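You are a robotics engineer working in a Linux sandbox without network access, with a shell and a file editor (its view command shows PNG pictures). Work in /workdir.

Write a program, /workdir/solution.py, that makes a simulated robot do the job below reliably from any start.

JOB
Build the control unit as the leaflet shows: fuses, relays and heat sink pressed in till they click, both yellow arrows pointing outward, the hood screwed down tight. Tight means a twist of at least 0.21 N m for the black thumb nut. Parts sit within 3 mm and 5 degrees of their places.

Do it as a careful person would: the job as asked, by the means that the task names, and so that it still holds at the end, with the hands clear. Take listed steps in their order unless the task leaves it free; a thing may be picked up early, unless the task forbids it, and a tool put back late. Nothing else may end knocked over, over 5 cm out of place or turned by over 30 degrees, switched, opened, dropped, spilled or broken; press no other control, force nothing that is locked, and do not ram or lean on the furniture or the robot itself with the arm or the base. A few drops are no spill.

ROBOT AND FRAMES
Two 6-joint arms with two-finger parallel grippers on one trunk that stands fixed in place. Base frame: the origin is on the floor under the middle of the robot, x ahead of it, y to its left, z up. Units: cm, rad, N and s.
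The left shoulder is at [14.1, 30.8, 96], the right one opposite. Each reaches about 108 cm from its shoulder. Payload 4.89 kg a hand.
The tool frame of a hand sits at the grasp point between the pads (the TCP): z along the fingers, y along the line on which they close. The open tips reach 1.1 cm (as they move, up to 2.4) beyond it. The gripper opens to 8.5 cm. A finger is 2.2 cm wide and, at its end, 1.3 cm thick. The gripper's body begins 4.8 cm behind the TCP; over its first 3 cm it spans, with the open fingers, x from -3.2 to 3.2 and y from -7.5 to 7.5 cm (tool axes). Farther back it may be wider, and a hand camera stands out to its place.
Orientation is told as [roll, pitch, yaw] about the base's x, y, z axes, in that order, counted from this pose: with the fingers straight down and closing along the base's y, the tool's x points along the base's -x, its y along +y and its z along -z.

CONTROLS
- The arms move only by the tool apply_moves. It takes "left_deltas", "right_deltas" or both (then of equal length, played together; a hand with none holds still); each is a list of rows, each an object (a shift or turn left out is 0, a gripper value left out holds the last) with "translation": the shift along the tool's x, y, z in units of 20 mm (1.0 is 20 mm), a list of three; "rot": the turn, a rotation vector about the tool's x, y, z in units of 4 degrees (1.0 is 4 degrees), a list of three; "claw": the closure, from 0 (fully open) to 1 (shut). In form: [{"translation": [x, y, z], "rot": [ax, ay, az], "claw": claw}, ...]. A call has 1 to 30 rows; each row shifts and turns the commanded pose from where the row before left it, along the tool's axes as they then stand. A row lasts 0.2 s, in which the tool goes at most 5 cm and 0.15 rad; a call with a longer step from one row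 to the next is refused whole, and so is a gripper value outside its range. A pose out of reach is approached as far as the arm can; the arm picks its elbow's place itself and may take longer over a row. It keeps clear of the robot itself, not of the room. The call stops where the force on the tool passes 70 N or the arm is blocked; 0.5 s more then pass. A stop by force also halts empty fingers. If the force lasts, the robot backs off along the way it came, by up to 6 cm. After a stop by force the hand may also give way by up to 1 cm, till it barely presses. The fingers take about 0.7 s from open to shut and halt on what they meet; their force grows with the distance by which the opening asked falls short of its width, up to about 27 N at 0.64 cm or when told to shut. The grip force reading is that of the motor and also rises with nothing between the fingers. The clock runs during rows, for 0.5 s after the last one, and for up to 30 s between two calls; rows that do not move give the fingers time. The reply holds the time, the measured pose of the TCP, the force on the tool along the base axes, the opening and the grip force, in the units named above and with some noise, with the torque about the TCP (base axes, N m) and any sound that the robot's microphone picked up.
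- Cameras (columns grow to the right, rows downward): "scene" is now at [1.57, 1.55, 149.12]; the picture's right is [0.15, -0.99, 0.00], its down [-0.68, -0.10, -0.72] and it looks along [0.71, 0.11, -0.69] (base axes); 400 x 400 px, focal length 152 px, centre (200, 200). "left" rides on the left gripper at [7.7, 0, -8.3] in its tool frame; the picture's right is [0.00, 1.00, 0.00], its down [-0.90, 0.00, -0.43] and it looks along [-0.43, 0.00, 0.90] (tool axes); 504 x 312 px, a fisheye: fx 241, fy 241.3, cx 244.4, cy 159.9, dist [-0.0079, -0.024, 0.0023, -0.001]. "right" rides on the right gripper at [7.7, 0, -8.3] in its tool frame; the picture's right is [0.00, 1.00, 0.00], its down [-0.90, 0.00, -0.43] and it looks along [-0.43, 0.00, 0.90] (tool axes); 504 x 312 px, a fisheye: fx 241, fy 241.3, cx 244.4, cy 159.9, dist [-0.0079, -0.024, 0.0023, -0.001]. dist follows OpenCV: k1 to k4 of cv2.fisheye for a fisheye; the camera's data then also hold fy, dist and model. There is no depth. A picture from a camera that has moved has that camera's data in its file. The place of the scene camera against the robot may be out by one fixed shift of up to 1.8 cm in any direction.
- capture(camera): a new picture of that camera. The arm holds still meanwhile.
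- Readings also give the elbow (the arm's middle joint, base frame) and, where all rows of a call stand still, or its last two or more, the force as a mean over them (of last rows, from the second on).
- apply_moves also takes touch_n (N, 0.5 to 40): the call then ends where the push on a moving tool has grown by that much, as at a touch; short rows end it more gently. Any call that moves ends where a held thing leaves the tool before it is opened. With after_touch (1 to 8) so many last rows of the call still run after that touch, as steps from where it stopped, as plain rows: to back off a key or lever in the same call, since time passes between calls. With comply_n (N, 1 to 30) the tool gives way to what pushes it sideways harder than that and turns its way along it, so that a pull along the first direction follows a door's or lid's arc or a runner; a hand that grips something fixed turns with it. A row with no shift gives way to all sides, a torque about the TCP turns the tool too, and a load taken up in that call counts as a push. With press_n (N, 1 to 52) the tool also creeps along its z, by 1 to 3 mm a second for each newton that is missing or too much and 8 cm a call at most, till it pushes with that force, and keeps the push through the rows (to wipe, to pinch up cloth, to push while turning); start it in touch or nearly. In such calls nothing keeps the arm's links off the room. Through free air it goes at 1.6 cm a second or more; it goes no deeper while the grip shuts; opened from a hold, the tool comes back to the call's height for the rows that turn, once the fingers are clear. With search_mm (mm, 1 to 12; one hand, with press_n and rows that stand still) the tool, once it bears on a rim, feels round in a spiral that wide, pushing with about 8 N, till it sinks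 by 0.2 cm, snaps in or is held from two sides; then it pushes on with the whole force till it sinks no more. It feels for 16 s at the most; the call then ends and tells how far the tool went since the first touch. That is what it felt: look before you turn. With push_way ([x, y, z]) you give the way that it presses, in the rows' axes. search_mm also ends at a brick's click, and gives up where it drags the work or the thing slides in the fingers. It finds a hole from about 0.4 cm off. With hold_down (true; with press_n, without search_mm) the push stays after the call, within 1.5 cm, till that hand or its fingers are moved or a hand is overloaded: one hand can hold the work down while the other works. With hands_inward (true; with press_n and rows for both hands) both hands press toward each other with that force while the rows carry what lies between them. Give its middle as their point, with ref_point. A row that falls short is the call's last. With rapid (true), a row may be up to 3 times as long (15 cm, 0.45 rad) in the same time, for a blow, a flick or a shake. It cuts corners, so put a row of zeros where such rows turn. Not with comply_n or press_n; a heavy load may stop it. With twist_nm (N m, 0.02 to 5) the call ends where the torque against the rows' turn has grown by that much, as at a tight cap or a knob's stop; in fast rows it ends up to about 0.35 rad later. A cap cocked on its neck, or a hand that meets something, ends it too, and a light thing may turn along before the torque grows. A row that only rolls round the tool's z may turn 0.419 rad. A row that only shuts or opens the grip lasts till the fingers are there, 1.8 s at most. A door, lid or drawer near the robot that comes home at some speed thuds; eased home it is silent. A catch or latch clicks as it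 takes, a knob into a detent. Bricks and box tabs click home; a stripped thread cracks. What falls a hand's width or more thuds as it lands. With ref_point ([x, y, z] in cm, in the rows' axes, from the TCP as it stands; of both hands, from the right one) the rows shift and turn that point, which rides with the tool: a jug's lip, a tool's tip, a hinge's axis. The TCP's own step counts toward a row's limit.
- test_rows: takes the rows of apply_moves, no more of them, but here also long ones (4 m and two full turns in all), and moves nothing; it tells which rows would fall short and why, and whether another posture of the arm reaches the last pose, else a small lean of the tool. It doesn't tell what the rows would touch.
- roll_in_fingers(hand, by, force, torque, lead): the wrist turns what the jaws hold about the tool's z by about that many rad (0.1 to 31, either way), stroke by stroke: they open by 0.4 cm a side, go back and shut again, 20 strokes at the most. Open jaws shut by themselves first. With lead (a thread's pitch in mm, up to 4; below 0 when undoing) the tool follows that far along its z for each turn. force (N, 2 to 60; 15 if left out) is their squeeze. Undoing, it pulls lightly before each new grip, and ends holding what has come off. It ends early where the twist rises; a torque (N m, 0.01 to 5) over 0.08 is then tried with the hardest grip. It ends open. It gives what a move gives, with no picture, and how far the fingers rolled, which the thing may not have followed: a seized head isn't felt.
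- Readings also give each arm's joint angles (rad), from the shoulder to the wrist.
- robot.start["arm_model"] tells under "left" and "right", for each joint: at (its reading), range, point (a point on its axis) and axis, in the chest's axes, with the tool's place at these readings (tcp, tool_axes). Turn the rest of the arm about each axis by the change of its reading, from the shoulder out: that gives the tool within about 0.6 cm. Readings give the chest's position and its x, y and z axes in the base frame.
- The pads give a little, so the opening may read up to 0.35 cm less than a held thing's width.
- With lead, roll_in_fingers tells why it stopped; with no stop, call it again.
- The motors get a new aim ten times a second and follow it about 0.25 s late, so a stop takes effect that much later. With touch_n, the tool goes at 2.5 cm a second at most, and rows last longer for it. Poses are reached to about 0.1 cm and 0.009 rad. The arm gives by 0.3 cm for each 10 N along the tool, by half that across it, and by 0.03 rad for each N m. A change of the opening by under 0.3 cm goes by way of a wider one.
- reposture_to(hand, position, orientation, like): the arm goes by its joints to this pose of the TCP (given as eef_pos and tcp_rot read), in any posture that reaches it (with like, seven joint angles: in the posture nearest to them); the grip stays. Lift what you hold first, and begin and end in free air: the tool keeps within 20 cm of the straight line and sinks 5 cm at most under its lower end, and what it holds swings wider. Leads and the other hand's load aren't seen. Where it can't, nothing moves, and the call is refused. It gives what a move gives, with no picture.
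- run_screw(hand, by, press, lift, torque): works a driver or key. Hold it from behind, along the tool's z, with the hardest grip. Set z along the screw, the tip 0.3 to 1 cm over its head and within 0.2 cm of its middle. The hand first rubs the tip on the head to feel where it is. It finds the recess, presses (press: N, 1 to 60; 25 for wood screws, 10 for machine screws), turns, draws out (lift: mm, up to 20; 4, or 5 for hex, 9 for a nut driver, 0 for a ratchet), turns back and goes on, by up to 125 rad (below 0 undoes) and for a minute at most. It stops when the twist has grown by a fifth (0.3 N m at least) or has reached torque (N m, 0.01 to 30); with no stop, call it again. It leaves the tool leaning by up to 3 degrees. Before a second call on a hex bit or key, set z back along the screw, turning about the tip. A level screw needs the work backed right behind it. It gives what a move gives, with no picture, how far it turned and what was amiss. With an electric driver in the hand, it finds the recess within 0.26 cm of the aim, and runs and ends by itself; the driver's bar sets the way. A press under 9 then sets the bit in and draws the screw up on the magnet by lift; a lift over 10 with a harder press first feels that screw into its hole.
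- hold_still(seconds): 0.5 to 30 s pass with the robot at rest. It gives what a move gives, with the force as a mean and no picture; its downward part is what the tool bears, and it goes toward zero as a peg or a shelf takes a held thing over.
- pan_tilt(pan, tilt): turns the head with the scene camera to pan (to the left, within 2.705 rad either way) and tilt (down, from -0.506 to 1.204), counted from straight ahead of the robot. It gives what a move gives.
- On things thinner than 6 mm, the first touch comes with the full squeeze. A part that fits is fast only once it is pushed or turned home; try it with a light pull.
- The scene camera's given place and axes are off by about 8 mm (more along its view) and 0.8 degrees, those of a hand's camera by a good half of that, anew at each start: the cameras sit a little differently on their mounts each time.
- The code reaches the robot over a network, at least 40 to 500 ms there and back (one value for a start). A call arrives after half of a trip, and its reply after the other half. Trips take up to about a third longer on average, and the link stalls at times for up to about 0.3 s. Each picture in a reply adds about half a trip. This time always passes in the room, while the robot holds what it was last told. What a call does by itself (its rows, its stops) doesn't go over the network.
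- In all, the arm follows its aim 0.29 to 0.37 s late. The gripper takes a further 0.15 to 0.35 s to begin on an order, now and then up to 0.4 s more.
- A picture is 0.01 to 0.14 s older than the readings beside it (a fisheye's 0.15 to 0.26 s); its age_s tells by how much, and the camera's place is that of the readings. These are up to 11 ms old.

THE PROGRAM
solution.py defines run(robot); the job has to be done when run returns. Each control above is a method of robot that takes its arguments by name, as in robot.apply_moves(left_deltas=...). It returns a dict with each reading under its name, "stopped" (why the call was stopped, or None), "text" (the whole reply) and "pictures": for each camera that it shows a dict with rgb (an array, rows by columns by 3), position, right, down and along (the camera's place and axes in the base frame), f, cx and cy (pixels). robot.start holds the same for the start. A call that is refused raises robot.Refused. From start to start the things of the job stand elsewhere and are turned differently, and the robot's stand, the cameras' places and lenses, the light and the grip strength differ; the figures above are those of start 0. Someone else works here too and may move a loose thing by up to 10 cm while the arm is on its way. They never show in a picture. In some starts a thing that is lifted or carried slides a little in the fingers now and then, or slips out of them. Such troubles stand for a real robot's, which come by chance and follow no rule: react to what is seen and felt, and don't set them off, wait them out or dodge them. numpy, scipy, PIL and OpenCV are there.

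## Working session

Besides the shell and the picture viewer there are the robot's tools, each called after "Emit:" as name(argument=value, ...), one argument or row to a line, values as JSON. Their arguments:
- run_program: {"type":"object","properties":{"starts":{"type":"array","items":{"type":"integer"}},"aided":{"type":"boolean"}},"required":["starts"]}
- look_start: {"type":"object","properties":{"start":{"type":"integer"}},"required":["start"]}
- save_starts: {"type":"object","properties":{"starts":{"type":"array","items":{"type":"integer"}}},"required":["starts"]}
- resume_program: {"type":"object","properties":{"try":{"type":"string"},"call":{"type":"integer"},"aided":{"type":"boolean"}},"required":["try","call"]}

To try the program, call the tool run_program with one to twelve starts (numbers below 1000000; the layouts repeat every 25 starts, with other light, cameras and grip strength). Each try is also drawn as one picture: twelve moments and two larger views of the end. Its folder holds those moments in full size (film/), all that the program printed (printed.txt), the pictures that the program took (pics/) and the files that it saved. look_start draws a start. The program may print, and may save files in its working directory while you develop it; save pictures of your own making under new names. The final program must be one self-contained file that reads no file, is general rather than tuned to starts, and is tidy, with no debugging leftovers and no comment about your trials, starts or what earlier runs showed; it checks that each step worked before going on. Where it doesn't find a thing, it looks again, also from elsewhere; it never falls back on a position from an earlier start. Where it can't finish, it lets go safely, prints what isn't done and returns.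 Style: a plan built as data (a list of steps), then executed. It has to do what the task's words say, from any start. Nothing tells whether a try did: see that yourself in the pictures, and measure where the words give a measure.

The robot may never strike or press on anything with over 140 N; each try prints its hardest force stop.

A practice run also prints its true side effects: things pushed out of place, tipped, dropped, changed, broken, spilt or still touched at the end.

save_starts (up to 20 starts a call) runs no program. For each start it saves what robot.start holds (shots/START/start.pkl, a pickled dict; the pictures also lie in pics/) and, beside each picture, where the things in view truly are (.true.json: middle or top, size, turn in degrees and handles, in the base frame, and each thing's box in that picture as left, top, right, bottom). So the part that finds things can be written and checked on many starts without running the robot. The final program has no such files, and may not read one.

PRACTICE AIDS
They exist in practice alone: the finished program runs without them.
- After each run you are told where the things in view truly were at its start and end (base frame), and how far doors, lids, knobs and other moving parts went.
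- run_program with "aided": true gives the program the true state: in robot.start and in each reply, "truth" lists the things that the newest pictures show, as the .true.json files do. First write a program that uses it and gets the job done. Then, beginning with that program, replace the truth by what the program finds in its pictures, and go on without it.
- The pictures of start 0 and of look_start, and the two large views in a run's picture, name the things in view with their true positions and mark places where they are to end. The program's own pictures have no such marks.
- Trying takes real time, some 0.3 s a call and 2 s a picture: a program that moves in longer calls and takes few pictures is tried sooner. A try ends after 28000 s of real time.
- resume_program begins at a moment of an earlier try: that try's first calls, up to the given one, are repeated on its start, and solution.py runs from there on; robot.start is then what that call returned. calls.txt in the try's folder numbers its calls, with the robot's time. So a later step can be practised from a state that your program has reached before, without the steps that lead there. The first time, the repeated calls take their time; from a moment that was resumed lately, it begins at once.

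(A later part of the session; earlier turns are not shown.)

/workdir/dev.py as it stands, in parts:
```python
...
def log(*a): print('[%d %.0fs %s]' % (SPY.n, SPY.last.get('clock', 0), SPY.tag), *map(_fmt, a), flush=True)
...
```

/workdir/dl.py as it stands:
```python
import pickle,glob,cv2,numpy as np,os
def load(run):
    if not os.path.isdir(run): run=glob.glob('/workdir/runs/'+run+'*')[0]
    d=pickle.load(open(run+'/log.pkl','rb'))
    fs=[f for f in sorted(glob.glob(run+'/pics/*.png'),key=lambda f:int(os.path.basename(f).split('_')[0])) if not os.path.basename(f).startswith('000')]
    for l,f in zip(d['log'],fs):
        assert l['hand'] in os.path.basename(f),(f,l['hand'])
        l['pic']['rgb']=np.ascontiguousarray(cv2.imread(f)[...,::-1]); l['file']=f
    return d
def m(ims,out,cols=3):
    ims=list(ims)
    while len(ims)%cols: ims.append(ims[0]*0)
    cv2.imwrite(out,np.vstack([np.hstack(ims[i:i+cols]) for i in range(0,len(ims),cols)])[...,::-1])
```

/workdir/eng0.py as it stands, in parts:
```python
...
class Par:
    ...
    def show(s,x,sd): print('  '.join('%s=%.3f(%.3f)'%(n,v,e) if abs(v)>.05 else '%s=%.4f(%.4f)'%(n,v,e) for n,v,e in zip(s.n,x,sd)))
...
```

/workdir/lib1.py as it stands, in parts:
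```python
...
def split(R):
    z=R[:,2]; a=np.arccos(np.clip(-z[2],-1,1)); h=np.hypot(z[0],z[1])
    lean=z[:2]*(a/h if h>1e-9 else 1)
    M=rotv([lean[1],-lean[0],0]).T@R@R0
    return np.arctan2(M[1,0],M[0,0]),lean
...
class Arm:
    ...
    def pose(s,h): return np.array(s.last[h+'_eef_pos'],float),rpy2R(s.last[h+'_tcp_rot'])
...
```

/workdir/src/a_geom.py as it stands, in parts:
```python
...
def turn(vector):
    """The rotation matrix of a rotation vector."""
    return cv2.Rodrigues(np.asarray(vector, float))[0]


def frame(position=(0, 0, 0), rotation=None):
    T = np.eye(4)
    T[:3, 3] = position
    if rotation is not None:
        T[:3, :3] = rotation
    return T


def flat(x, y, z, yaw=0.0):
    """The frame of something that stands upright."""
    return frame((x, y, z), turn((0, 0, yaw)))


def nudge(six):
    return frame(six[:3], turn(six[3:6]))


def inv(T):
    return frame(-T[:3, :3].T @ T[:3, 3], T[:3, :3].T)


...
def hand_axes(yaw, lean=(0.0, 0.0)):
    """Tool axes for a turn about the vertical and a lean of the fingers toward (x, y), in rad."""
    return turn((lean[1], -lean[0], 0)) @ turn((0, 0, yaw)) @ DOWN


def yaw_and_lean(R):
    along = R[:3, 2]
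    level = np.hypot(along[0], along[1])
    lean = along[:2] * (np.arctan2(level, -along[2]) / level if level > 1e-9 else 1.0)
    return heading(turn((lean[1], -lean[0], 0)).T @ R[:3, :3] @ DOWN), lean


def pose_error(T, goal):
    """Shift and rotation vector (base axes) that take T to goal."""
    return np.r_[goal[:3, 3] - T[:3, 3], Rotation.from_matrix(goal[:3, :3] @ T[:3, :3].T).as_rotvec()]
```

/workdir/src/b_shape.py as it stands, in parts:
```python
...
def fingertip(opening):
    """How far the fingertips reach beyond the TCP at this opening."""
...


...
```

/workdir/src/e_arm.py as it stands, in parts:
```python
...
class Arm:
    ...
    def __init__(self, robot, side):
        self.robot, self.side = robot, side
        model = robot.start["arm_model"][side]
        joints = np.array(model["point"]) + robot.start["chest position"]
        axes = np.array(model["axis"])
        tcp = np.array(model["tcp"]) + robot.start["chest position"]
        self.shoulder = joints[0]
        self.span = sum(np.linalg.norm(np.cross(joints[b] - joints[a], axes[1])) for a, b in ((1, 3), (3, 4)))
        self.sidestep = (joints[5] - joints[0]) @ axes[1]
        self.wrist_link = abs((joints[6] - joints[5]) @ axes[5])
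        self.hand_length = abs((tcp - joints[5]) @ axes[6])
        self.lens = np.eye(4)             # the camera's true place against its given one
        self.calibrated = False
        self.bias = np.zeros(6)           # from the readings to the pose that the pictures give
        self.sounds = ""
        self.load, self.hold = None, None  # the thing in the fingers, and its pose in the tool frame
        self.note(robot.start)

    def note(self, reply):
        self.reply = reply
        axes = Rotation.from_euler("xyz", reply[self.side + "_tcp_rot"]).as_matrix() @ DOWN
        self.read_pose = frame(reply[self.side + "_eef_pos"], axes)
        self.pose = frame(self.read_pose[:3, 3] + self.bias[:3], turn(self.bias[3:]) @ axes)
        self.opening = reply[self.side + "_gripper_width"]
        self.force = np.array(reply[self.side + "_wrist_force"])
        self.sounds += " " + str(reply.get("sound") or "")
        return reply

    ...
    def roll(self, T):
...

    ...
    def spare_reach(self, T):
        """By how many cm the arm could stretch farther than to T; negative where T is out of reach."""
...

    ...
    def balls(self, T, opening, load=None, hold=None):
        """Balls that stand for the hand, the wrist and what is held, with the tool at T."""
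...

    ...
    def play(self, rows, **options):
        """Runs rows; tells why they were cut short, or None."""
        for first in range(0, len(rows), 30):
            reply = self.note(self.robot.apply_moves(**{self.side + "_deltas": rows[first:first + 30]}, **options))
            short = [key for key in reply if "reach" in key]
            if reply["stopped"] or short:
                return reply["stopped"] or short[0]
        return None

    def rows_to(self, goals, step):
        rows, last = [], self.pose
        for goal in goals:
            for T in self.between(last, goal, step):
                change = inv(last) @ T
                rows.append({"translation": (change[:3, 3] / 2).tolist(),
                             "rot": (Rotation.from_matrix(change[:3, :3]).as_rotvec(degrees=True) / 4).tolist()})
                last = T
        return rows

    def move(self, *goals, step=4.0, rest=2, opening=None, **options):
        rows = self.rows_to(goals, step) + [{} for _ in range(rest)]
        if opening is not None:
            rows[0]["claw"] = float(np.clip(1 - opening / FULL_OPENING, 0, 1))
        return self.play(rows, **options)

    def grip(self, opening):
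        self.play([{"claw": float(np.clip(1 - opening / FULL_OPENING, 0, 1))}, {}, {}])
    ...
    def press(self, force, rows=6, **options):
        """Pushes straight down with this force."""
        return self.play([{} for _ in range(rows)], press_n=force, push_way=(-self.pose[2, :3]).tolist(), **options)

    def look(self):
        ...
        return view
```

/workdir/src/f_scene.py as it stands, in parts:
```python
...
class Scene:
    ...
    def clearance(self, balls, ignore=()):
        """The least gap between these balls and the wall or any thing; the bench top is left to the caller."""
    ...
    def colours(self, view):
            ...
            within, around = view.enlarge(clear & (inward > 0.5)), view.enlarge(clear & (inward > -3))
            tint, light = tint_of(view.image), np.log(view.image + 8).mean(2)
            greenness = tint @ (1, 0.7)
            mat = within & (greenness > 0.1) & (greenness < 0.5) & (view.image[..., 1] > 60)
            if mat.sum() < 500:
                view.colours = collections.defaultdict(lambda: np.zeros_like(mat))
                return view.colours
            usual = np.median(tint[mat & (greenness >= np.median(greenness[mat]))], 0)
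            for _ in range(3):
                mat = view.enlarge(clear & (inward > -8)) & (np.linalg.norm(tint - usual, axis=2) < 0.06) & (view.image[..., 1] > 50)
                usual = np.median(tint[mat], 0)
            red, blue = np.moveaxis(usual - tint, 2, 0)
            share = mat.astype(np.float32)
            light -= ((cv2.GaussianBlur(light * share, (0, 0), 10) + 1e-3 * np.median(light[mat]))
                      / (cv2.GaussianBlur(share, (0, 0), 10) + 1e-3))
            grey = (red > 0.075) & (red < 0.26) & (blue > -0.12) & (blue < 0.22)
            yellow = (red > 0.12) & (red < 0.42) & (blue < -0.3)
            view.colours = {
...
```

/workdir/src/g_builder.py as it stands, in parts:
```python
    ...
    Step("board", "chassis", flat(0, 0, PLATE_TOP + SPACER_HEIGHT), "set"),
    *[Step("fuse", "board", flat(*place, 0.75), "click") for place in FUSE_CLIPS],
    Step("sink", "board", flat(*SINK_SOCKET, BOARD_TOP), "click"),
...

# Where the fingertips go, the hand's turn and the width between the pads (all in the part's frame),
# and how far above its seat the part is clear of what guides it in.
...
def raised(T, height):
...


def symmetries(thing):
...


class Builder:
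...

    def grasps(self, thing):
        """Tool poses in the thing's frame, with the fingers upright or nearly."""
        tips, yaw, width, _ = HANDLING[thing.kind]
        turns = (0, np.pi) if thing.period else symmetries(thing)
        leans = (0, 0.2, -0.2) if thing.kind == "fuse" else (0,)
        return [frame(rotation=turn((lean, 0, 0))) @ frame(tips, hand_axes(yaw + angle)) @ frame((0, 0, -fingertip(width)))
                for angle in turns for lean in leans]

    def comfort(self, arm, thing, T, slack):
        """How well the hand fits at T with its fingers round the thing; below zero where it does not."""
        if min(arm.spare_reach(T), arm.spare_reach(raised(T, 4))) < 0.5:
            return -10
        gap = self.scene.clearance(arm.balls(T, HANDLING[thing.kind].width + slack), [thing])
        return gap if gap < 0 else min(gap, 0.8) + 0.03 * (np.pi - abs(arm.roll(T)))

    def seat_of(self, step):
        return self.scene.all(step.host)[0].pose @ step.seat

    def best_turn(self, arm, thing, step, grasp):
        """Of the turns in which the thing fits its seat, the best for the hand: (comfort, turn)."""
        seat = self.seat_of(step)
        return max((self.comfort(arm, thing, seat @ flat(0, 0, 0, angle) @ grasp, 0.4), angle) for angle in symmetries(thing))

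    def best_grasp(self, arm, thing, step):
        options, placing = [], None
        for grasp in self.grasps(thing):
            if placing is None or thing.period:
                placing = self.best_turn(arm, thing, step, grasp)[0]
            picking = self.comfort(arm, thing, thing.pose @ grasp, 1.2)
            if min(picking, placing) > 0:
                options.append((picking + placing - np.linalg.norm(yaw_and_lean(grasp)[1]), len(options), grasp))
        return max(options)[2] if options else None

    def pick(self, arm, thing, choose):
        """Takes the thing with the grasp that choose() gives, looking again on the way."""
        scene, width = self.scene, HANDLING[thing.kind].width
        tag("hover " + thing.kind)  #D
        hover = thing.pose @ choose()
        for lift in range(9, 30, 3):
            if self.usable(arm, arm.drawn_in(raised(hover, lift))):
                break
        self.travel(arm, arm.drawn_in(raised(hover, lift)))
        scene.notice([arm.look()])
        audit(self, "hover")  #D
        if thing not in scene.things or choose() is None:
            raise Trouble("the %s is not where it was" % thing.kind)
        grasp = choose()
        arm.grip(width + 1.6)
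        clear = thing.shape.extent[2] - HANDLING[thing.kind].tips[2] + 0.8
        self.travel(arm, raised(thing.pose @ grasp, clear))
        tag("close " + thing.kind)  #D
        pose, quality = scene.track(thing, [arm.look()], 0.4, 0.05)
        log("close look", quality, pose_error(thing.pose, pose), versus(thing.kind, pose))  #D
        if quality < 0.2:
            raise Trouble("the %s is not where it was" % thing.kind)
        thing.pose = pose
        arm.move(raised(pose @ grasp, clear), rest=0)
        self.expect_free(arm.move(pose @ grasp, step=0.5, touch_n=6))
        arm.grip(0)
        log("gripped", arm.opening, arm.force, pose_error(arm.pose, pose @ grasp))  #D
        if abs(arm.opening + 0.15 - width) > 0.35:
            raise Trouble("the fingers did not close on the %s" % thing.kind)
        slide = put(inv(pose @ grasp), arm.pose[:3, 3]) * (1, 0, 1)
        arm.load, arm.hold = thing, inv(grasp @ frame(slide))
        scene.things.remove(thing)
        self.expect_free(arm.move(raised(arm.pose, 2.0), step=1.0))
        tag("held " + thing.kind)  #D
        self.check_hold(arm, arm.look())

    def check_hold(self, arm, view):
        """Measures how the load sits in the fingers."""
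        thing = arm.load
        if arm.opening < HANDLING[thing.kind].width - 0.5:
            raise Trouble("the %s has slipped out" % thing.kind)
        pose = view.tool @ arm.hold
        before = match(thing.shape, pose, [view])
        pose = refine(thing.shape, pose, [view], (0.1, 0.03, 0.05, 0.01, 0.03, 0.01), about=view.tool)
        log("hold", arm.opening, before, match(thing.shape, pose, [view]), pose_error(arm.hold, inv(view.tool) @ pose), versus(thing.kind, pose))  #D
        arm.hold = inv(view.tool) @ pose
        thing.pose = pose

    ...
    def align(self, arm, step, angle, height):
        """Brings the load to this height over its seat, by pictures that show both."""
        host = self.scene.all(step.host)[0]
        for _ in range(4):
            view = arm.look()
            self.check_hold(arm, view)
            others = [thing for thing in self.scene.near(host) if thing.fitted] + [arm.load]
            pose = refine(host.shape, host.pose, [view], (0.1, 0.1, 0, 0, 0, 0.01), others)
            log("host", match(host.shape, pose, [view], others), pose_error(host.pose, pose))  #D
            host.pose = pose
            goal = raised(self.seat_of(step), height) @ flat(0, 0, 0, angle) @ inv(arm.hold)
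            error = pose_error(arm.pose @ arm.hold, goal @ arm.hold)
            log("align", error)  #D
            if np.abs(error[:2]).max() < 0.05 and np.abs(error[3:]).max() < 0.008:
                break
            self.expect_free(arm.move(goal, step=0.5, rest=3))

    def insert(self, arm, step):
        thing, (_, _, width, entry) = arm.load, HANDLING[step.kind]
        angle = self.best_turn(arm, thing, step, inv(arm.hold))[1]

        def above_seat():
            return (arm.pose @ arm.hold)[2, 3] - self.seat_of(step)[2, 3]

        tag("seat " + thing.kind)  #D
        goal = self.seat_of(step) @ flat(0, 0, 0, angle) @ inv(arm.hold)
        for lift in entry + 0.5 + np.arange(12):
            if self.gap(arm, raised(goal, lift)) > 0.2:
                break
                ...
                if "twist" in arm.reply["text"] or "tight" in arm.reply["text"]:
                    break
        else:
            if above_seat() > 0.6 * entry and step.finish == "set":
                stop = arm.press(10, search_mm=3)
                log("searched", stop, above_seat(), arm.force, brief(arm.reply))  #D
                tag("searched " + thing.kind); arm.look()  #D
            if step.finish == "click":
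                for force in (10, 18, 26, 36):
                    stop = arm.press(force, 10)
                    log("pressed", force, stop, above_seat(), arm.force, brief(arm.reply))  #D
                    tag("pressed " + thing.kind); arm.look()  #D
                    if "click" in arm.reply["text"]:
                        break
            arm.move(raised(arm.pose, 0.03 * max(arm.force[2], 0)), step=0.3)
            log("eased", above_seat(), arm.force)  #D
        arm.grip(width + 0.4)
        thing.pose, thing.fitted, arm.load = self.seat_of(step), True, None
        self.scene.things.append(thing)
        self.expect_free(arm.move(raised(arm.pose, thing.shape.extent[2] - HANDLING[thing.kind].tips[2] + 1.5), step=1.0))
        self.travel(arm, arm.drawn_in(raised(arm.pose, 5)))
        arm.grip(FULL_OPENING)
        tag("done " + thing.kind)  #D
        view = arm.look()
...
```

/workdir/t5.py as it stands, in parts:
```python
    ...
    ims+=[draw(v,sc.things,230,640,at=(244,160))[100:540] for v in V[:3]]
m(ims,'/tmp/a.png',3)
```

```bash
cd /workdir && cut -c1-330 runs/010_start17/printed.txt | head -150
```

```text
[12 28s survey] survey board 0.3/-0; spacer 0.4/0; spacer 0.5/-0; spacer 0.5/-0; fan 0.5/-0; inlet 0.4/1; hood 0.2/0; fuse 0.5/-3; fuse 0.4/8; relay 0.5/1; relay 0.5/-0; sink 0.5/12; nut 0.5/-0; nut 0.3/-0; rest 0.5/0; chassis 0.4/1; leaflet 0.4/0; **EXTRA spacer [92.9 22.9 74. ] {'leaflet': 1, 'chassis': 1, 'hood': 1, 'board': 
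[27 70s calibrate] calibration left [-0.421  0.26  -0.319 -0.004  0.005 -0.     0.245  0.259  0.017  0.007] 0.622 7
======== step 0 spacer call 27 clock 70.1 cpu 15
[29 78s hover spacer] hover fuse 0.4/8; sink 0.5/12 
[32 88s close spacer] close look 0.567 [-0.032 -0.04   0.     0.     0.     0.   ] truth-est [ 0.13  0.05 -0.02] yaw -0.0 tilt 0
[35 93s close spacer] gripped 1.120 [-0.1  0.2 -0.1] [-0.12  -0.123  0.125  0.001  0.004 -0.001]
[37 95s held spacer] hold 1.120 0.237 0.266 [-0.042 -0.021  0.014  0.003 -0.005 -0.   ] truth-est [0.07 0.04 0.03] yaw 0.0 tilt 0
[39 100s seat spacer] hold 1.120 0.201 0.214 [-0.014  0.004  0.012 -0.    -0.     0.   ] truth-est [0.07 0.   0.06] yaw -0.0 tilt 1
[39 100s seat spacer] host 0.534 [-0.074 -0.012  0.     0.     0.    -0.001]
[39 100s seat spacer] align [ 0.004  0.003 -0.027 -0.006  0.001  0.005]
[40 104s seat spacer] lowered stopped in row 15 (left hand): the force on the tool changed by as much as was asked; the commanded pose now lies on the row's line, as far along as the tool got 0.017 [-0.3 -0.1  0.8] left_wrist_torque: [-0.01, -0.04, 0.0] | left_gripper_width: 1.12 | left_finger_force: 40.4 | stopped in row 15 (le
[42 106s lowered spacer] eased 0.023 [ 0.3 -2.6 -0.3]
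[47 115s done spacer] done 0.338 [-0.008 -0.025 -0.157 -0.    -0.001  0.   ] truth-est [ 0.07 -0.    0.05] yaw 0.0 tilt 0
======== step 1 spacer call 47 clock 115.1 cpu 20
[49 120s hover spacer] hover fuse 0.4/8 
[52 128s close spacer] close look 0.499 [ 0.016 -0.08   0.     0.     0.     0.   ] truth-est [ 0.14  0.13 -0.02] yaw -0.0 tilt 0
[55 134s close spacer] gripped 1.080 [-0.5  0.6 -0.2] [-0.038 -0.062  0.04  -0.001  0.002  0.001]
[57 135s held spacer] hold 1.080 0.164 0.222 [-0.061 -0.015  0.013  0.002 -0.024 -0.   ] truth-est [ 0.06 -0.02  0.03] yaw 0.0 tilt 0
[59 140s seat spacer] hold 1.080 0.247 0.256 [-0.007 -0.014  0.012  0.001 -0.003 -0.   ] truth-est [ 0.11 -0.   -0.02] yaw -0.0 tilt 2
[59 140s seat spacer] host 0.655 [ 0.046  0.058  0.     0.     0.    -0.   ]
[59 140s seat spacer] align [-0.083  0.159 -0.004  0.011  0.001 -0.004]
[61 142s seat spacer] hold 1.080 0.343 0.363 [-0.032  0.005  0.008 -0.001  0.009  0.   ] truth-est [ 0.07  0.06 -0.02] yaw -0.0 tilt 2
[61 142s seat spacer] host 0.636 [ 0.034  0.01   0.     0.     0.    -0.001]
[61 142s seat spacer] align [-0.091  0.032 -0.008 -0.009 -0.01  -0.005]
[63 144s seat spacer] hold 1.080 0.299 0.302 [-0.004  0.     0.007 -0.     0.007 -0.   ] truth-est [ 0.05  0.06 -0.  ] yaw -0.0 tilt 1
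[63 144s seat spacer] host 0.663 [-0.014 -0.011  0.     0.     0.     0.001]
[63 144s seat spacer] align [-0.011 -0.086  0.015 -0.003 -0.007  0.005]
[65 146s seat spacer] hold 1.080 0.312 0.315 [-0.006 -0.001  0.012  0.     0.     0.   ] truth-est [0.02 0.1  0.01] yaw -0.0 tilt 1
[65 146s seat spacer] host 0.661 [ 0.003 -0.025  0.     0.     0.     0.   ]
[65 146s seat spacer] align [-0.04   0.026  0.03   0.005  0.002  0.005]
[66 150s seat spacer] lowered stopped in row 13 (left hand): the force on the tool changed by as much as was asked; the commanded pose now lies on the row's line, as far along as the tool got 0.726 [ 0.9 -0.6  0.2] left_wrist_torque: [-0.02, 0.0, -0.02] | left_gripper_width: 1.08 | left_finger_force: 40.8 | stopped in row 13 (le
[68 152s lowered spacer] eased 0.713 [0.  0.3 0.2]
[73 159s done spacer] done 0.364 [ 0.019 -0.005  0.038 -0.03  -0.005 -0.   ] truth-est [ 0.06 -0.03  0.05] yaw -0.0 tilt 0
======== step 2 spacer call 73 clock 159.4 cpu 23
[78 172s close spacer] close look 0.480 [-0.006 -0.008  0.     0.     0.     0.   ] truth-est [ 0.05  0.02 -0.02] yaw -0.0 tilt 0
[81 178s close spacer] gripped 1.160 [-0.8 -0.2 -0.1] [-0.06   0.071 -0.048 -0.003  0.002 -0.006]
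[83 179s held spacer] hold 1.160 0.273 0.275 [ 0.01   0.012  0.011 -0.001  0.003  0.   ] truth-est [ 0.06 -0.02 -0.01] yaw 0.0 tilt 0
[85 185s seat spacer] hold 1.160 0.257 0.268 [-0.038 -0.021  0.016  0.003 -0.015 -0.   ] truth-est [ 0.01  0.04 -0.02] yaw -0.0 tilt 0
[85 185s seat spacer] host 0.700 [ 0.015  0.007  0.     0.     0.    -0.001]
[85 185s seat spacer] align [ 0.063 -0.062 -0.005  0.012 -0.002  0.002]
[87 187s seat spacer] hold 1.160 0.267 0.269 [-0.013 -0.009  0.014  0.002 -0.004 -0.   ] truth-est [ 0.1   0.03 -0.03] yaw 0.0 tilt 1
[87 187s seat spacer] host 0.707 [ 0.011 -0.015  0.     0.     0.    -0.   ]
[87 187s seat spacer] align [-0.04   0.011 -0.016  0.007 -0.003  0.002]
[88 192s seat spacer] lowered stopped in row 17 (left hand): the force on the tool changed by as much as was asked; the commanded pose now lies on the row's line, as far along as the tool got 0.036 [-0.1  0.3  0. ] left_mean force: [-0.2, -0.1, 4.31] | left_wrist_torque: [0.01, 0.0, 0.03] | left_gripper_width: 1.16 | left_finger
[90 193s lowered spacer] eased 0.031 [-0.1 -1.1  0.2]
[95 202s done spacer] done 0.336 [ 0.049  0.006 -0.094 -0.001 -0.011 -0.   ] truth-est [0.04 0.02 0.05] yaw -0.0 tilt 0
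======== step 3 spacer call 95 clock 201.6 cpu 28
[100 214s close spacer] close look 0.569 [ 0.007 -0.019  0.     0.     0.     0.   ] truth-est [ 0.07  0.03 -0.02] yaw 0.0 tilt 0
[103 220s close spacer] gripped 1.170 [1.  0.4 0.5] [ 0.034 -0.033 -0.056 -0.005 -0.005  0.003]
[105 221s held spacer] hold 1.170 0.199 0.291 [ 0.012 -0.013  0.009  0.002 -0.018  0.   ] truth-est [0.1  0.06 0.02] yaw -0.0 tilt 0
[107 227s seat spacer] hold 1.170 0.162 0.162 [ 0.001  0.021 -0.    -0.003  0.005  0.   ] truth-est [ 0.07  0.04 -0.02] yaw -0.0 tilt 1
[107 227s seat spacer] host 0.616 [-0.06  0.01  0.    0.    0.    0.  ]
[107 227s seat spacer] align [-0.159  0.129 -0.099  0.     0.003 -0.005]
[109 229s seat spacer] hold 1.170 0.230 0.248 [-0.036  0.017  0.021 -0.002 -0.013  0.   ] truth-est [ 0.07 -0.06 -0.  ] yaw -0.0 tilt 1
[109 229s seat spacer] host 0.618 [-0.01   0.008  0.     0.     0.     0.   ]
[109 229s seat spacer] align [-0.071  0.037  0.016  0.003  0.007  0.004]
[111 231s seat spacer] hold 1.170 0.220 0.226 [-0.022  0.003  0.019 -0.    -0.008  0.   ] truth-est [0.06 0.03 0.03] yaw 0.0 tilt 1
[111 231s seat spacer] host 0.607 [ 0.013 -0.007  0.     0.     0.    -0.   ]
[111 231s seat spacer] align [ 0.027 -0.079  0.05  -0.004  0.014 -0.005]
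[113 233s seat spacer] hold 1.170 0.252 0.261 [-0.018 -0.009  0.02   0.001 -0.001  0.   ] truth-est [0.08 0.05 0.05] yaw 0.0 tilt 2
[113 233s seat spacer] host 0.615 [-0.012 -0.004  0.     0.     0.     0.001]
[113 233s seat spacer] align [-0.071  0.042 -0.033  0.008 -0.002  0.004]
[115 239s seat spacer] lowered stopped in row 16 (left hand): the force on the tool changed by as much as was asked; the commanded pose now lies on the row's line, as far along as the tool got 0.013 [0.3 0.  1. ] left_wrist_torque: [0.0, 0.0, 0.03] | left_gripper_width: 1.17 | left_finger_force: 40.3 | stopped in row 16 (left ha
[117 241s lowered spacer] eased 0.015 [ 0.5 -0.1  0.2]
[122 249s done spacer] done 0.406 [ 0.008 -0.003  0.047 -0.038 -0.026 -0.   ] truth-est [0.05 0.01 0.05] yaw 0.0 tilt 0
======== step 4 board call 122 clock 248.6 cpu 32
[127 263s close board] close look 0.679 [ 0.057  0.033  0.     0.     0.    -0.003] truth-est [-0.01  0.02 -0.02] yaw -0.1 tilt 0
[130 269s close board] gripped 2.800 [ 0.1  0.3 -0.4] [-0.045  0.116  0.045  0.003 -0.001  0.   ]
[132 270s held board] hold 2.800 0.583 0.681 [ 0.061  0.011  0.042 -0.001 -0.    -0.001] truth-est [ 0.11 -0.    0.08] yaw -0.1 tilt 0
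[135 280s seat board] hold 2.800 0.683 0.682 [ 0.011  0.001  0.004 -0.005  0.002 -0.   ] truth-est [ 0.06  0.03 -0.01] yaw -0.0 tilt 0
[135 280s seat board] host 0.618 [ 0.032 -0.033  0.     0.     0.     0.001]
[135 280s seat board] align [-0.081  0.012  0.006 -0.007  0.006 -0.004]
[137 282s seat board] hold 2.800 0.667 0.667 [-0.004 -0.002  0.037  0.002  0.004 -0.   ] truth-est [ 0.09  0.07 -0.06] yaw 0.5 tilt 1
[137 282s seat board] host 0.587 [-0.033  0.008  0.     0.     0.    -0.003]
[137 282s seat board] align [ 0.012 -0.047  0.055 -0.001 -0.004  0.002]
[138 286s seat board] lowered stopped in row 10 (left hand): the force on the tool changed by as much as was asked; the commanded pose now lies on the row's line, as far along as the tool got -0.000 [ 0.  -0.1 -0.1] left_wrist_torque: [0.05, -0.03, -0.01] | left_gripper_width: 2.8 | left_finger_force: 41.0 | stopped in row 10 (l
[140 288s lowered board] eased 0.003 [ 0.6  0.6 -0.1]
[145 296s done board] done 0.688 [ 0.085  0.061  0.034  0.002 -0.01  -0.001] truth-est [0.08 0.12 0.05] yaw 0.4 tilt 0
======== step 5 fuse call 145 clock 295.7 cpu 38
[150 306s close fuse] close look 0.449 [-0.009  0.016  0.     0.     0.     0.017] truth-est [0.06 0.   0.02] yaw 0.0 tilt 9
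[153 311s close fuse] gripped 0.940 [-0.6 -0.3  2.7] [-0.023  0.097 -0.142  0.001  0.001 -0.006]
[155 313s held fuse] hold 0.940 0.409 0.383 [-0.035  0.007  0.035 -0.001  0.012  0.004] truth-est [0.09 0.06 0.05] yaw -0.0 tilt 7
[157 318s seat fuse] hold 0.940 0.420 0.451 [ 0.014  0.039  0.012 -0.006  0.001  0.007] truth-est [-0.02  0.05  0.09] yaw 0.9 tilt 7
[157 318s seat fuse] host 0.632 [ 0.1    0.026  0.     0.     0.    -0.   ]
[157 318s seat fuse] align [-0.026  0.062 -0.013  0.001  0.007  0.009]
[159 320s seat fuse] hold 0.940 0.444 0.435 [-0.002  0.015  0.003 -0.002 -0.007  0.003] truth-est [-0.    0.06  0.01] yaw 0.5 tilt 8
[159 320s seat fuse] host 0.647 [-0.012  0.014  0.     0.     0.     0.   ]
[159 320s seat fuse] align [ 0.084 -0.011  0.002  0.009  0.001  0.003]
[161 322s seat fuse] hold 0.940 0.400 0.407 [-0.007 -0.007  0.011  0.001 -0.006  0.   ] truth-est [-0.01  0.06  0.01] yaw 0.6 tilt 8
[161 322s seat fuse] host 0.655 [ 0.012 -0.008  0.     0.     0.     0.   ]
[161 322s seat fuse] align [-0.009 -0.023  0.01   0.007 -0.001  0.003]
[162 324s seat fuse] lowered stopped in row 6 (left hand): the force on the tool changed by as much as was asked; the commanded pose now lies on the row's line, as far along as the tool got 0.689 [-0.5 -1.   1. ] left_wrist_torque: [-0.01, -0.01, 0.01] | left_gripper_width: 0.94 | left_finger_force: 40.9 | stopped in row 6 (left
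[164 328s lowered fuse] SOUND {'heard': 'snap'}
[164 328s lowered fuse] pressed 10 None 0.404 [-0.8  0.8  7.3] left_mean force: [-2.08, 0.38, 8.61] | left_wrist_torque: [0.02, 0.03, 0.01] | left_gripper_width: 0.94 | left_finger_force: 40.3 | heard: snap
[166 331s pressed fuse] pressed 18 None 0.229 [-4.   1.7 17.2] left_mean force: [-3.54, 1.75, 16.26] | left_wrist_torque: [0.09, 0.12, -0.02] | left_gripper_width: 0.94 | left_finger_force: 40.4
[168 334s pressed fuse] pressed 26 None 0.224 [-6.8  1.8 25.2] left_mean force: [-5.34, 2.05, 25.16] | left_wrist_torque: [0.12, 0.16, -0.05] | left_gripper_width: 0.94 | left_finger_force: 40.8
[170 337s pressed fuse] pressed 36 None 0.208 [-8.6  3.1 35.8] left_mean force: [-8.38, 3.15, 35.43] | left_wrist_torque: [0.15, 0.22, -0.05] | left_gripper_width: 0.94 | left_finger_force: 40.7
[172 340s pressed fuse] eased 0.245 [-2.2  2.  13.2]
[177 348s done fuse] done 0.277 [ 0.053 -0.086  0.099 -0.003 -0.    -0.011] truth-est [ 0.1  -0.02  0.3 ] yaw 0.4 tilt 8
======== step 6 fuse call 177 clock 348.1 cpu 41
[182 358s close fuse] close look 0.476 [-0.034  0.048  0.     0.     0.    -0.008] truth-est [ 0.1  -0.07  0.02] yaw -0.1 tilt 9
[185 363s close fuse] gripped 0.950 [ 0.9 -0.7  3.2] [ 0.008  0.141 -0.152  0.007 -0.005  0.009]
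[187 365s held fuse] hold 0.950 0.257 0.292 [-0.026  0.011  0.01  -0.002  0.007 -0.   ] truth-est [ 0.04 -0.08  0.04] yaw 0.4 tilt 4
[189 370s seat fuse] hold 0.950 0.290 0.309 [-0.009  0.022 -0.002 -0.003  0.001  0.002] truth-est [ 0.06 -0.04 -0.03] yaw 0.3 tilt 3
[189 370s seat fuse] host 0.644 [ 0.043 -0.065  0.     0.     0.     0.007]
[189 370s seat fuse] align [-0.169  0.012  0.164 -0.003  0.004  0.005]
[191 372s seat fuse] hold 0.950 0.308 0.304 [-0.001 -0.003  0.006  0.001 -0.001 -0.002] truth-est [ 0.05 -0.01  0.07] yaw -0.3 tilt 3
[191 372s seat fuse] host 0.647 [ 0.008 -0.013  0.     0.     0.    -0.001]
[191 372s seat fuse] align [-0.078 -0.065 -0.03  -0.001  0.004 -0.006]
[193 374s seat fuse] hold 0.950 0.339 0.333 [-0.011  0.001  0.014 -0.     0.006 -0.   ] truth-est [-0.03  0.02  0.09] yaw 0.2 tilt 4
[193 374s seat fuse] host 0.648 [-0.002  0.006  0.     0.     0.    -0.001]
[193 374s seat fuse] align [ 0.038  0.074 -0.013 -0.007 -0.005  0.002]
[195 376s seat fuse] hold 0.950 0.317 0.281 [-0.046 -0.001  0.022  0.     0.025 -0.002] truth-est [0.06 0.08 0.07] yaw 0.1 tilt 3
[195 376s seat fuse] host 0.645 [-0.017  0.011  0.     0.     0.     0.001]
[195 376s seat fuse] align [ 0.013  0.04  -0.031 -0.024  0.005  0.001]
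[197 380s seat fuse] lowered stopped in row 6 (left hand): the force on the tool changed by as much as was asked; the commanded pose now lies on the row's line, as far along as the tool got 0.690 [0.2 0.6 0.8] left_wrist_torque: [0.0, -0.02, 0.01] | left_gripper_width: 0.95 | left_finger_force: 41.1 | stopped in row 6 (left hand
[199 384s lowered fuse] SOUND {'heard': 'snap'}
[199 384s lowered fuse] pressed 10 None 0.341 [-3.5  0.5 10.4] left_mean force: [-2.56, 0.25, 8.49] | left_wrist_torque: [0.04, 0.07, 0.04] | left_gripper_width: 0.95 | left_finger_force: 40.8 | heard: snap
[201 387s pressed fuse] pressed 18 None 0.319 [-6.1  0.8 17.3] left_mean force: [-5.34, 1.42, 16.94] | left_wrist_torque: [0.01, 0.09, 0.03] | left_gripper_width: 0.95 | left_finger_force: 40.9
[203 390s pressed fuse] pressed 26 None 0.308 [-7.5  1.7 25.9] left_mean force: [-7.94, 1.97, 25.34] | left_wrist_torque: [0.0, 0.19, -0.02] | left_gripper_width: 0.95 | left_finger_force: 41.0
[205 393s pressed fuse] pressed 36 None 0.285 [-7.2  0.2 37.1] left_mean force: [-9.22, 1.37, 34.96] | left_wrist_torque: [-0.01, 0.19, 0.01] | left_gripper_width: 0.95 | left_finger_force: 41.0
[207 396s pressed fuse] eased 0.314 [-2.  -0.6 12.9]
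[212 404s done fuse] done 0.268 [-0.055 -0.032  0.019  0.009  0.     0.007] truth-est [ 0.05 -0.06  0.4 ] yaw 0.0 tilt 5
======== step 7 sink call 212 clock 404.1 cpu 43
Traceback (most recent call last):
  File "solution.py", line 1344, in run
    _run(SPY)
    ~~~~^^^^^
  File "solution.py", line 1244, in run
    builder.carry_out(step)
    ~~~~~~~~~~~~~~~~~^^^^^^
  File "solution.py", line 1234, in carry_out
    raise Trouble("the %s is out of reach" % step.kind)
<run_path>.Trouble: the sink is out of reach

real 358 s, cpu 42 s, calls 212, pictures 74, clock 404.1
```

View /workdir/runs/010_start17/film.png

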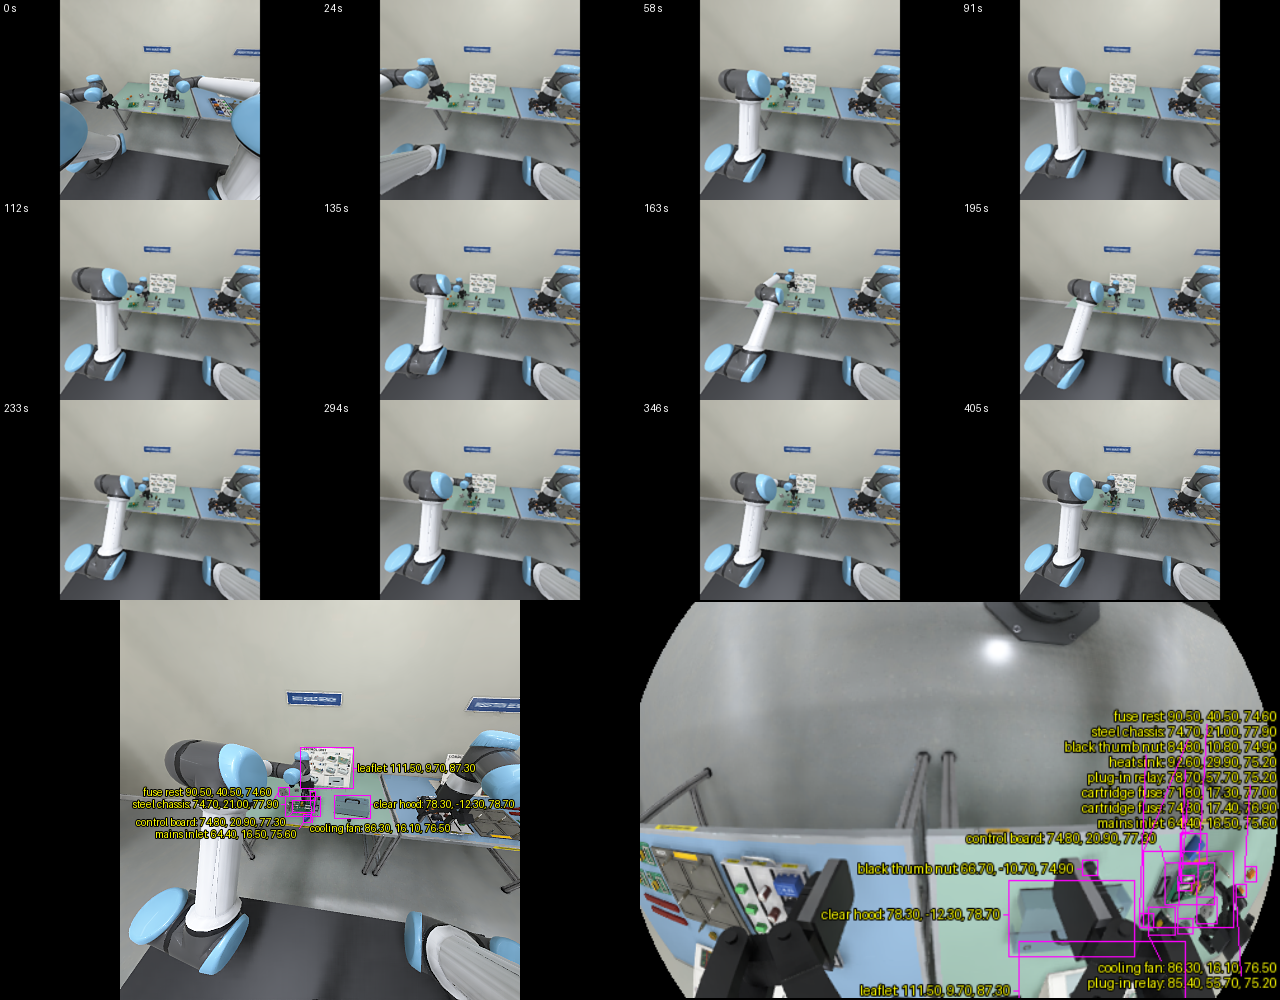

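```bash
cd /workdir && cat > show.py <<'E'
"""python show.py RUN n1 n2 ... : zoomed pictures by call number"""
import sys
from dl import *
d=load(sys.argv[1]); o=dict(a.split('=') for a in sys.argv[2:] if '=' in a); ns=[int(a) for a in sys.argv[2:] if '=' not in a]
h=int(o.get('h',110)); S=int(o.get('s',480)); cy=int(o.get('cy',175)); cx=int(o.get('cx',246))
ims=[]
for n in ns:
    l=min(d['log'],key=lambda l:abs(l['n']-n)); f=S/(2*h)
    im=cv2.warpAffine(l['pic']['rgb'],np.array([[f,0,S/2-f*cx],[0,f,S/2-f*cy]]),(S,S),flags=cv2.INTER_CUBIC)
    cv2.putText(im,'%d %s'%(l['n'],l['tag']),(4,16),0,0.55,(255,0,0),2); ims.append(im)
m(ims,o.get('out','/tmp/a.png'),int(o.get('cols',4)))
E
python show.py 010_start17 37 39 41 67 161 163 165 171 177 198 200 212
```

```text
(no output)
```

View /tmp/a.png

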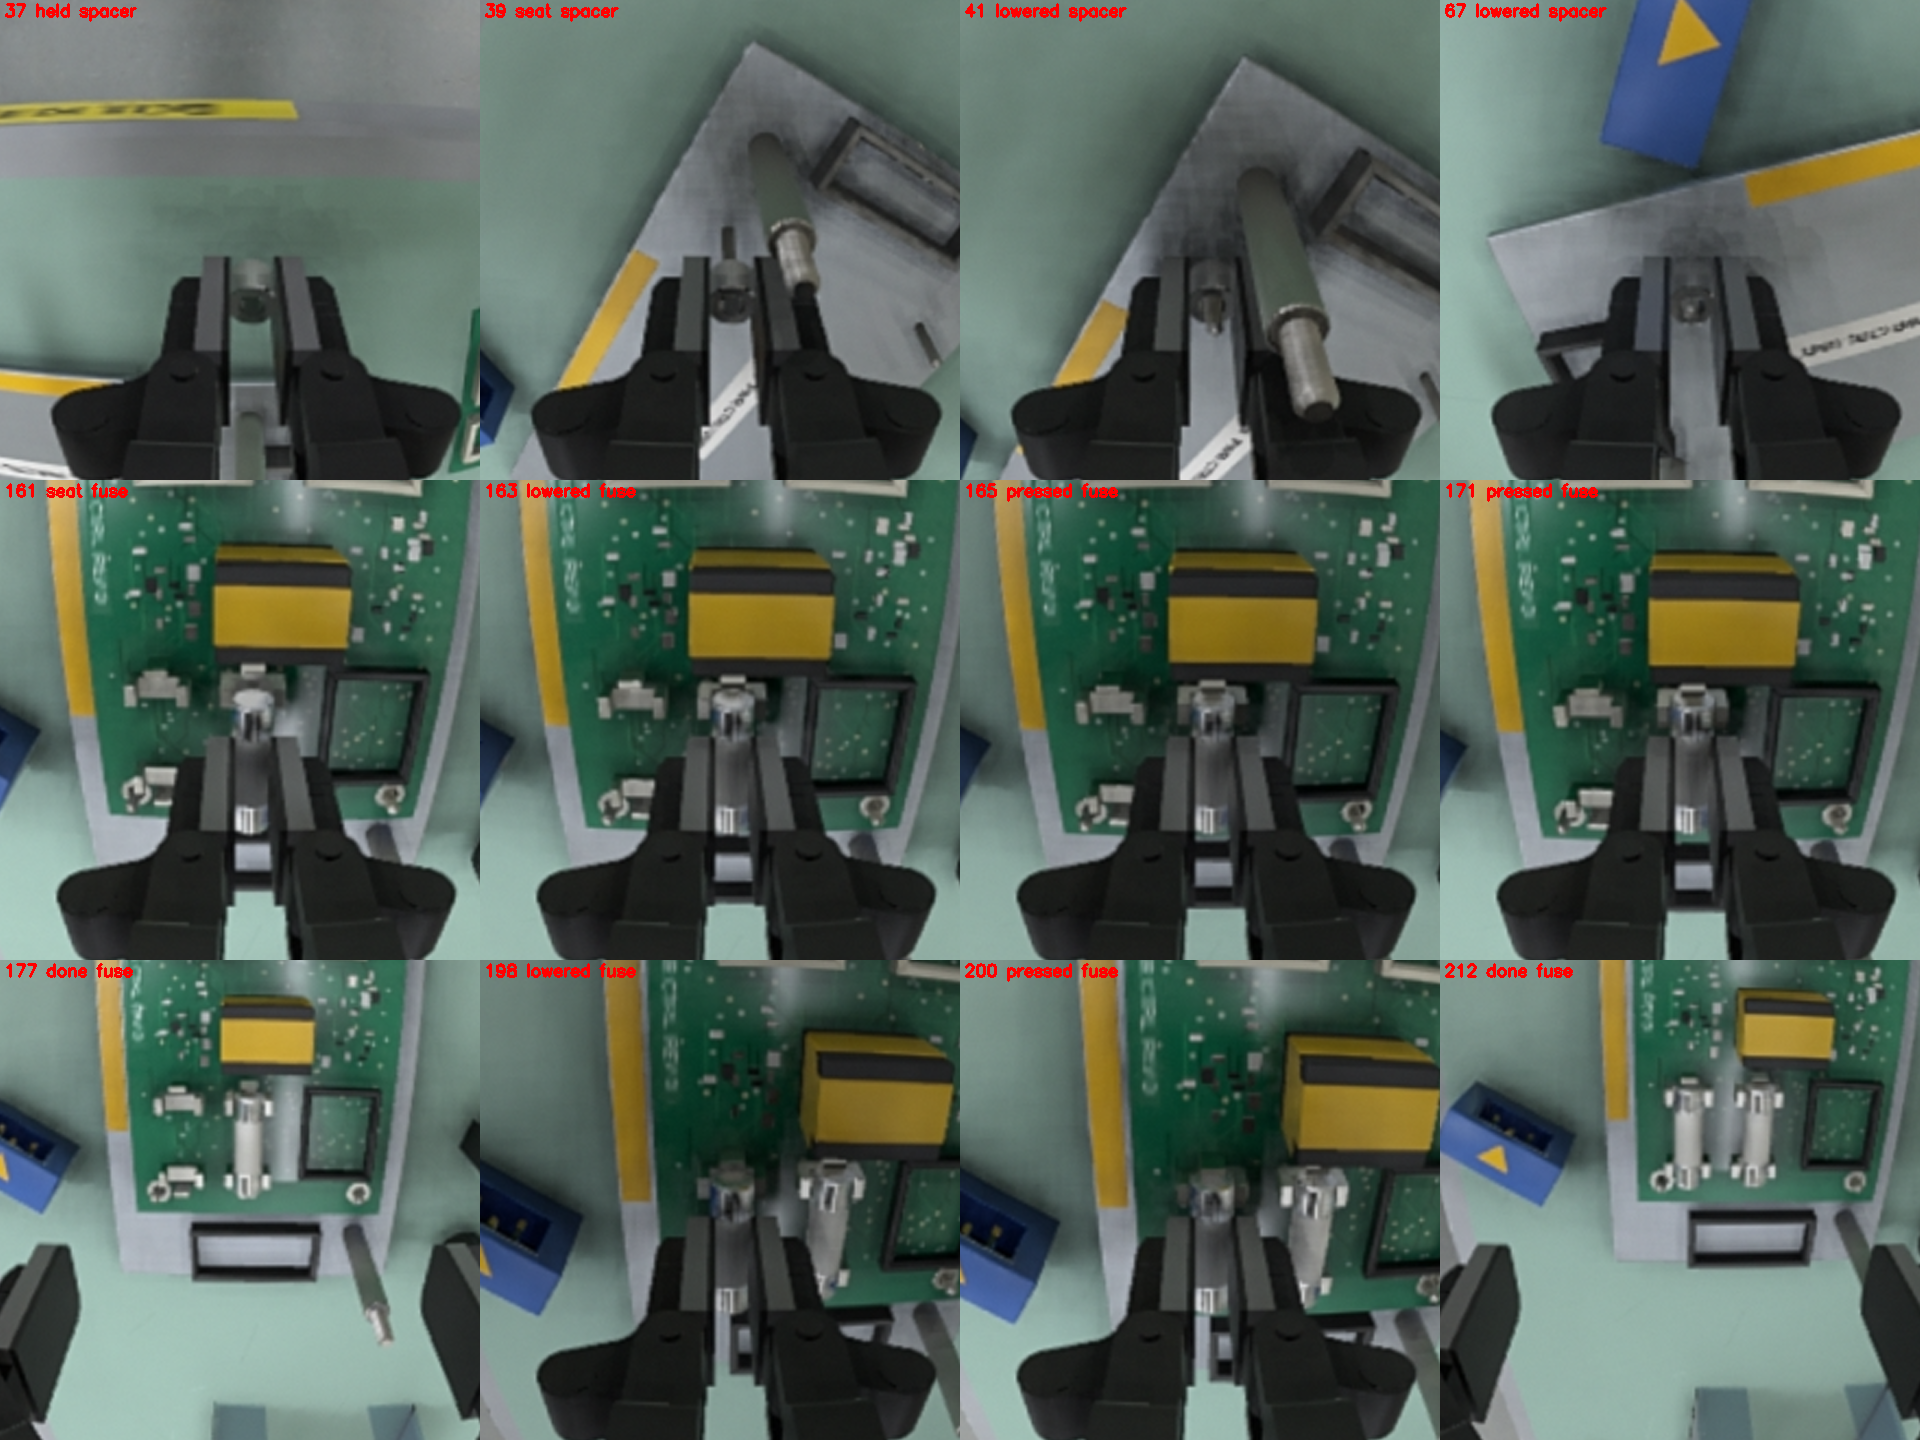

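```bash
cd /workdir && python - <<'E'
p='src/e_arm.py'; s=open(p).read()
s=s.replace('''        self.note(robot.start)

''','''        self.note(robot.start)
        self.aim = self.pose              # the commanded pose, as far as it can be told

''',1)
s=s.replace('reply.get("sound")','reply.get("heard")')
s=s.replace('''            if reply["stopped"] or short:
''','''            if reply["stopped"] or short:
                self.aim = self.pose
''')
s=s.replace("rows, last = [], self.pose","rows, last = [], self.aim")
s=s.replace('''        return self.play(rows, **options)

    def grip''','''        self.aim = goals[-1]
        stop = self.play(rows, **options)
        if rest and np.linalg.norm(self.force) < 2.5:
            miss = 0.35 * pose_error(self.aim, self.pose)
            self.aim = frame(self.aim[:3, 3] + miss[:3], turn(miss[3:]) @ self.aim[:3, :3])
        return stop

    def grip''')
s=s.replace('''        return self.play([{} for _ in range(rows)], press_n=force, push_way=(-self.pose[2, :3]).tolist(), **options)
''','''        stop = self.play([{} for _ in range(rows)], press_n=force, push_way=(-self.pose[2, :3]).tolist(), **options)
        self.aim = self.pose
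        return stop
''')
open(p,'w').write(s)
p='src/g_builder.py'; s=open(p).read()
s=s.replace('flat(*place, 0.75)','flat(*place, 1.11)')
a=s.index('# Where the fingertips go'); b=s.index('HIGH = ')
s=s[:a]+'''# Where the fingertips go in the part's frame, its widths along y and x (None: not to be gripped so),
# and how far above its seat it is clear of what guides it in.
Handling = collections.namedtuple("Handling", "tips widths entry")

HANDLING = {
    "spacer": Handling((0, 0, 0.35), (1.18, None), 2.17),
    "board": Handling((-0.6, 0, 1.1), (2.8, None), 0.97),
    "fuse": Handling((0, 0, -0.35), (1.0, None), 0.6),
    "sink": Handling((0, 0, 1.15), (2.2, 3.0), 0.46),
    "relay": Handling((0, 0, 1.35), (2.1, 2.8), 0.57),
    "inlet": Handling((0, 0, 1.5), (5.0, 2.0), 0.93),
    "fan": Handling((0, 0, 3.2), (5.0, 1.5), 1.09),
    "hood": Handling((0, 0, 7.5), (1.14, None), 1.65),
    "nut": Handling((0, 0, 0.8), (2.76, None), 1.41),
}

# The tool's pose in the part's frame, and the width between the pads.
Grasp = collections.namedtuple("Grasp", "tool width")

'''+s[b:]
a=s.index('    def grasps(self'); b=s.index('    def seat_of')
s=s[:a]+'''    def grasps(self, thing):
        """The grasps of this thing with the fingers upright, or nearly."""
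        tips, widths, _ = HANDLING[thing.kind]
        turns = (0, np.pi) if thing.period else symmetries(thing)
        leans = (0, 0.2, -0.2) if thing.kind == "fuse" else (0,)
        return [Grasp(nudge((0, 0, 0, lean, 0, 0)) @ frame(tips, hand_axes(yaw + angle)) @ frame((0, 0, -fingertip(width))), width)
                for yaw, width in zip((0, np.pi / 2), widths) if width for angle in turns for lean in leans]

    def comfort(self, arm, thing, pose, grasp, slack):
        """How well the hand fits round the thing at this pose; below zero where it does not."""
        T = pose @ grasp.tool
        if min(arm.spare_reach(T), arm.spare_reach(raised(T, 4))) < 0.5:
            return -10
        gap = self.scene.clearance(arm.balls(T, grasp.width + slack), [thing])
        return gap if gap < 0 else min(gap, 0.8) + 0.03 * (np.pi - abs(arm.roll(T)))

'''+s[b:]
s=s.replace("self.comfort(arm, thing, seat @ flat(0, 0, 0, angle) @ grasp, 0.4)","self.comfort(arm, thing, seat @ flat(0, 0, 0, angle), grasp, 0.4)")
s=s.replace("self.comfort(arm, thing, thing.pose @ grasp, 1.2)","self.comfort(arm, thing, thing.pose, grasp, 1.2)")
s=s.replace("picking + placing - np.linalg.norm(yaw_and_lean(grasp)[1]), len","picking + placing - np.linalg.norm(yaw_and_lean(grasp.tool)[1]) - 0.1 * grasp.width, len")
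s=s.replace("""            if min(picking, placing) > 0:
""","""            if step.kind not in ('spacer', 'nut') and arm.pose[2, 3] < 0: log('option', grasp.width, picking, placing)  #D
            if min(picking, placing) > 0:
""")
s=s.replace("scene, width = self.scene, HANDLING[thing.kind].width","scene = self.scene")
s=s.replace("hover = thing.pose @ choose()","hover = thing.pose @ choose().tool")
s=s.replace("        grasp = choose()\n","        grasp, width = choose()\n")
s=s.replace("arm.load, arm.hold = thing, inv(grasp @ frame(slide))","arm.load, arm.hold, arm.width = thing, inv(grasp @ frame(slide)), width")
s=s.replace("if arm.opening < HANDLING[thing.kind].width - 0.5:","if arm.opening < arm.width - 0.5:")
s=s.replace("(0.1, 0.03, 0.05, 0.01, 0.03, 0.01)","(0.1, 0.02, 0.03, 0, 0.003, 0.002)")
s=s.replace("""        thing, (_, _, width, entry) = arm.load, HANDLING[step.kind]
        angle = self.best_turn(arm, thing, step, inv(arm.hold))[1]
""","""        thing, width, entry = arm.load, arm.width, HANDLING[step.kind].entry
        comfort, angle = self.best_turn(arm, thing, step, Grasp(inv(arm.hold), width))
        log("comfort", comfort, width)  #D
""")
s=s.replace("""                    if "click" in arm.reply["text"]:
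                        break
            arm.move(raised(arm.pose, 0.03 * max(arm.force[2], 0)), step=0.3)
""","""                    if "heard" in arm.reply:
                        break
            arm.press(1)
""")
s=s.replace("for force in (10, 18, 26, 36):","for force in (8, 12, 16, 20, 26, 36):")
s=s.replace("""        for _ in range(4):
            view = arm.look()""","""        for _ in range(3):
            view = arm.look()""")
open(p,'w').write(s)
E
python build.py resume=010_start17:7
```

```text
resume 010_start17 call 212
1366 lines
```

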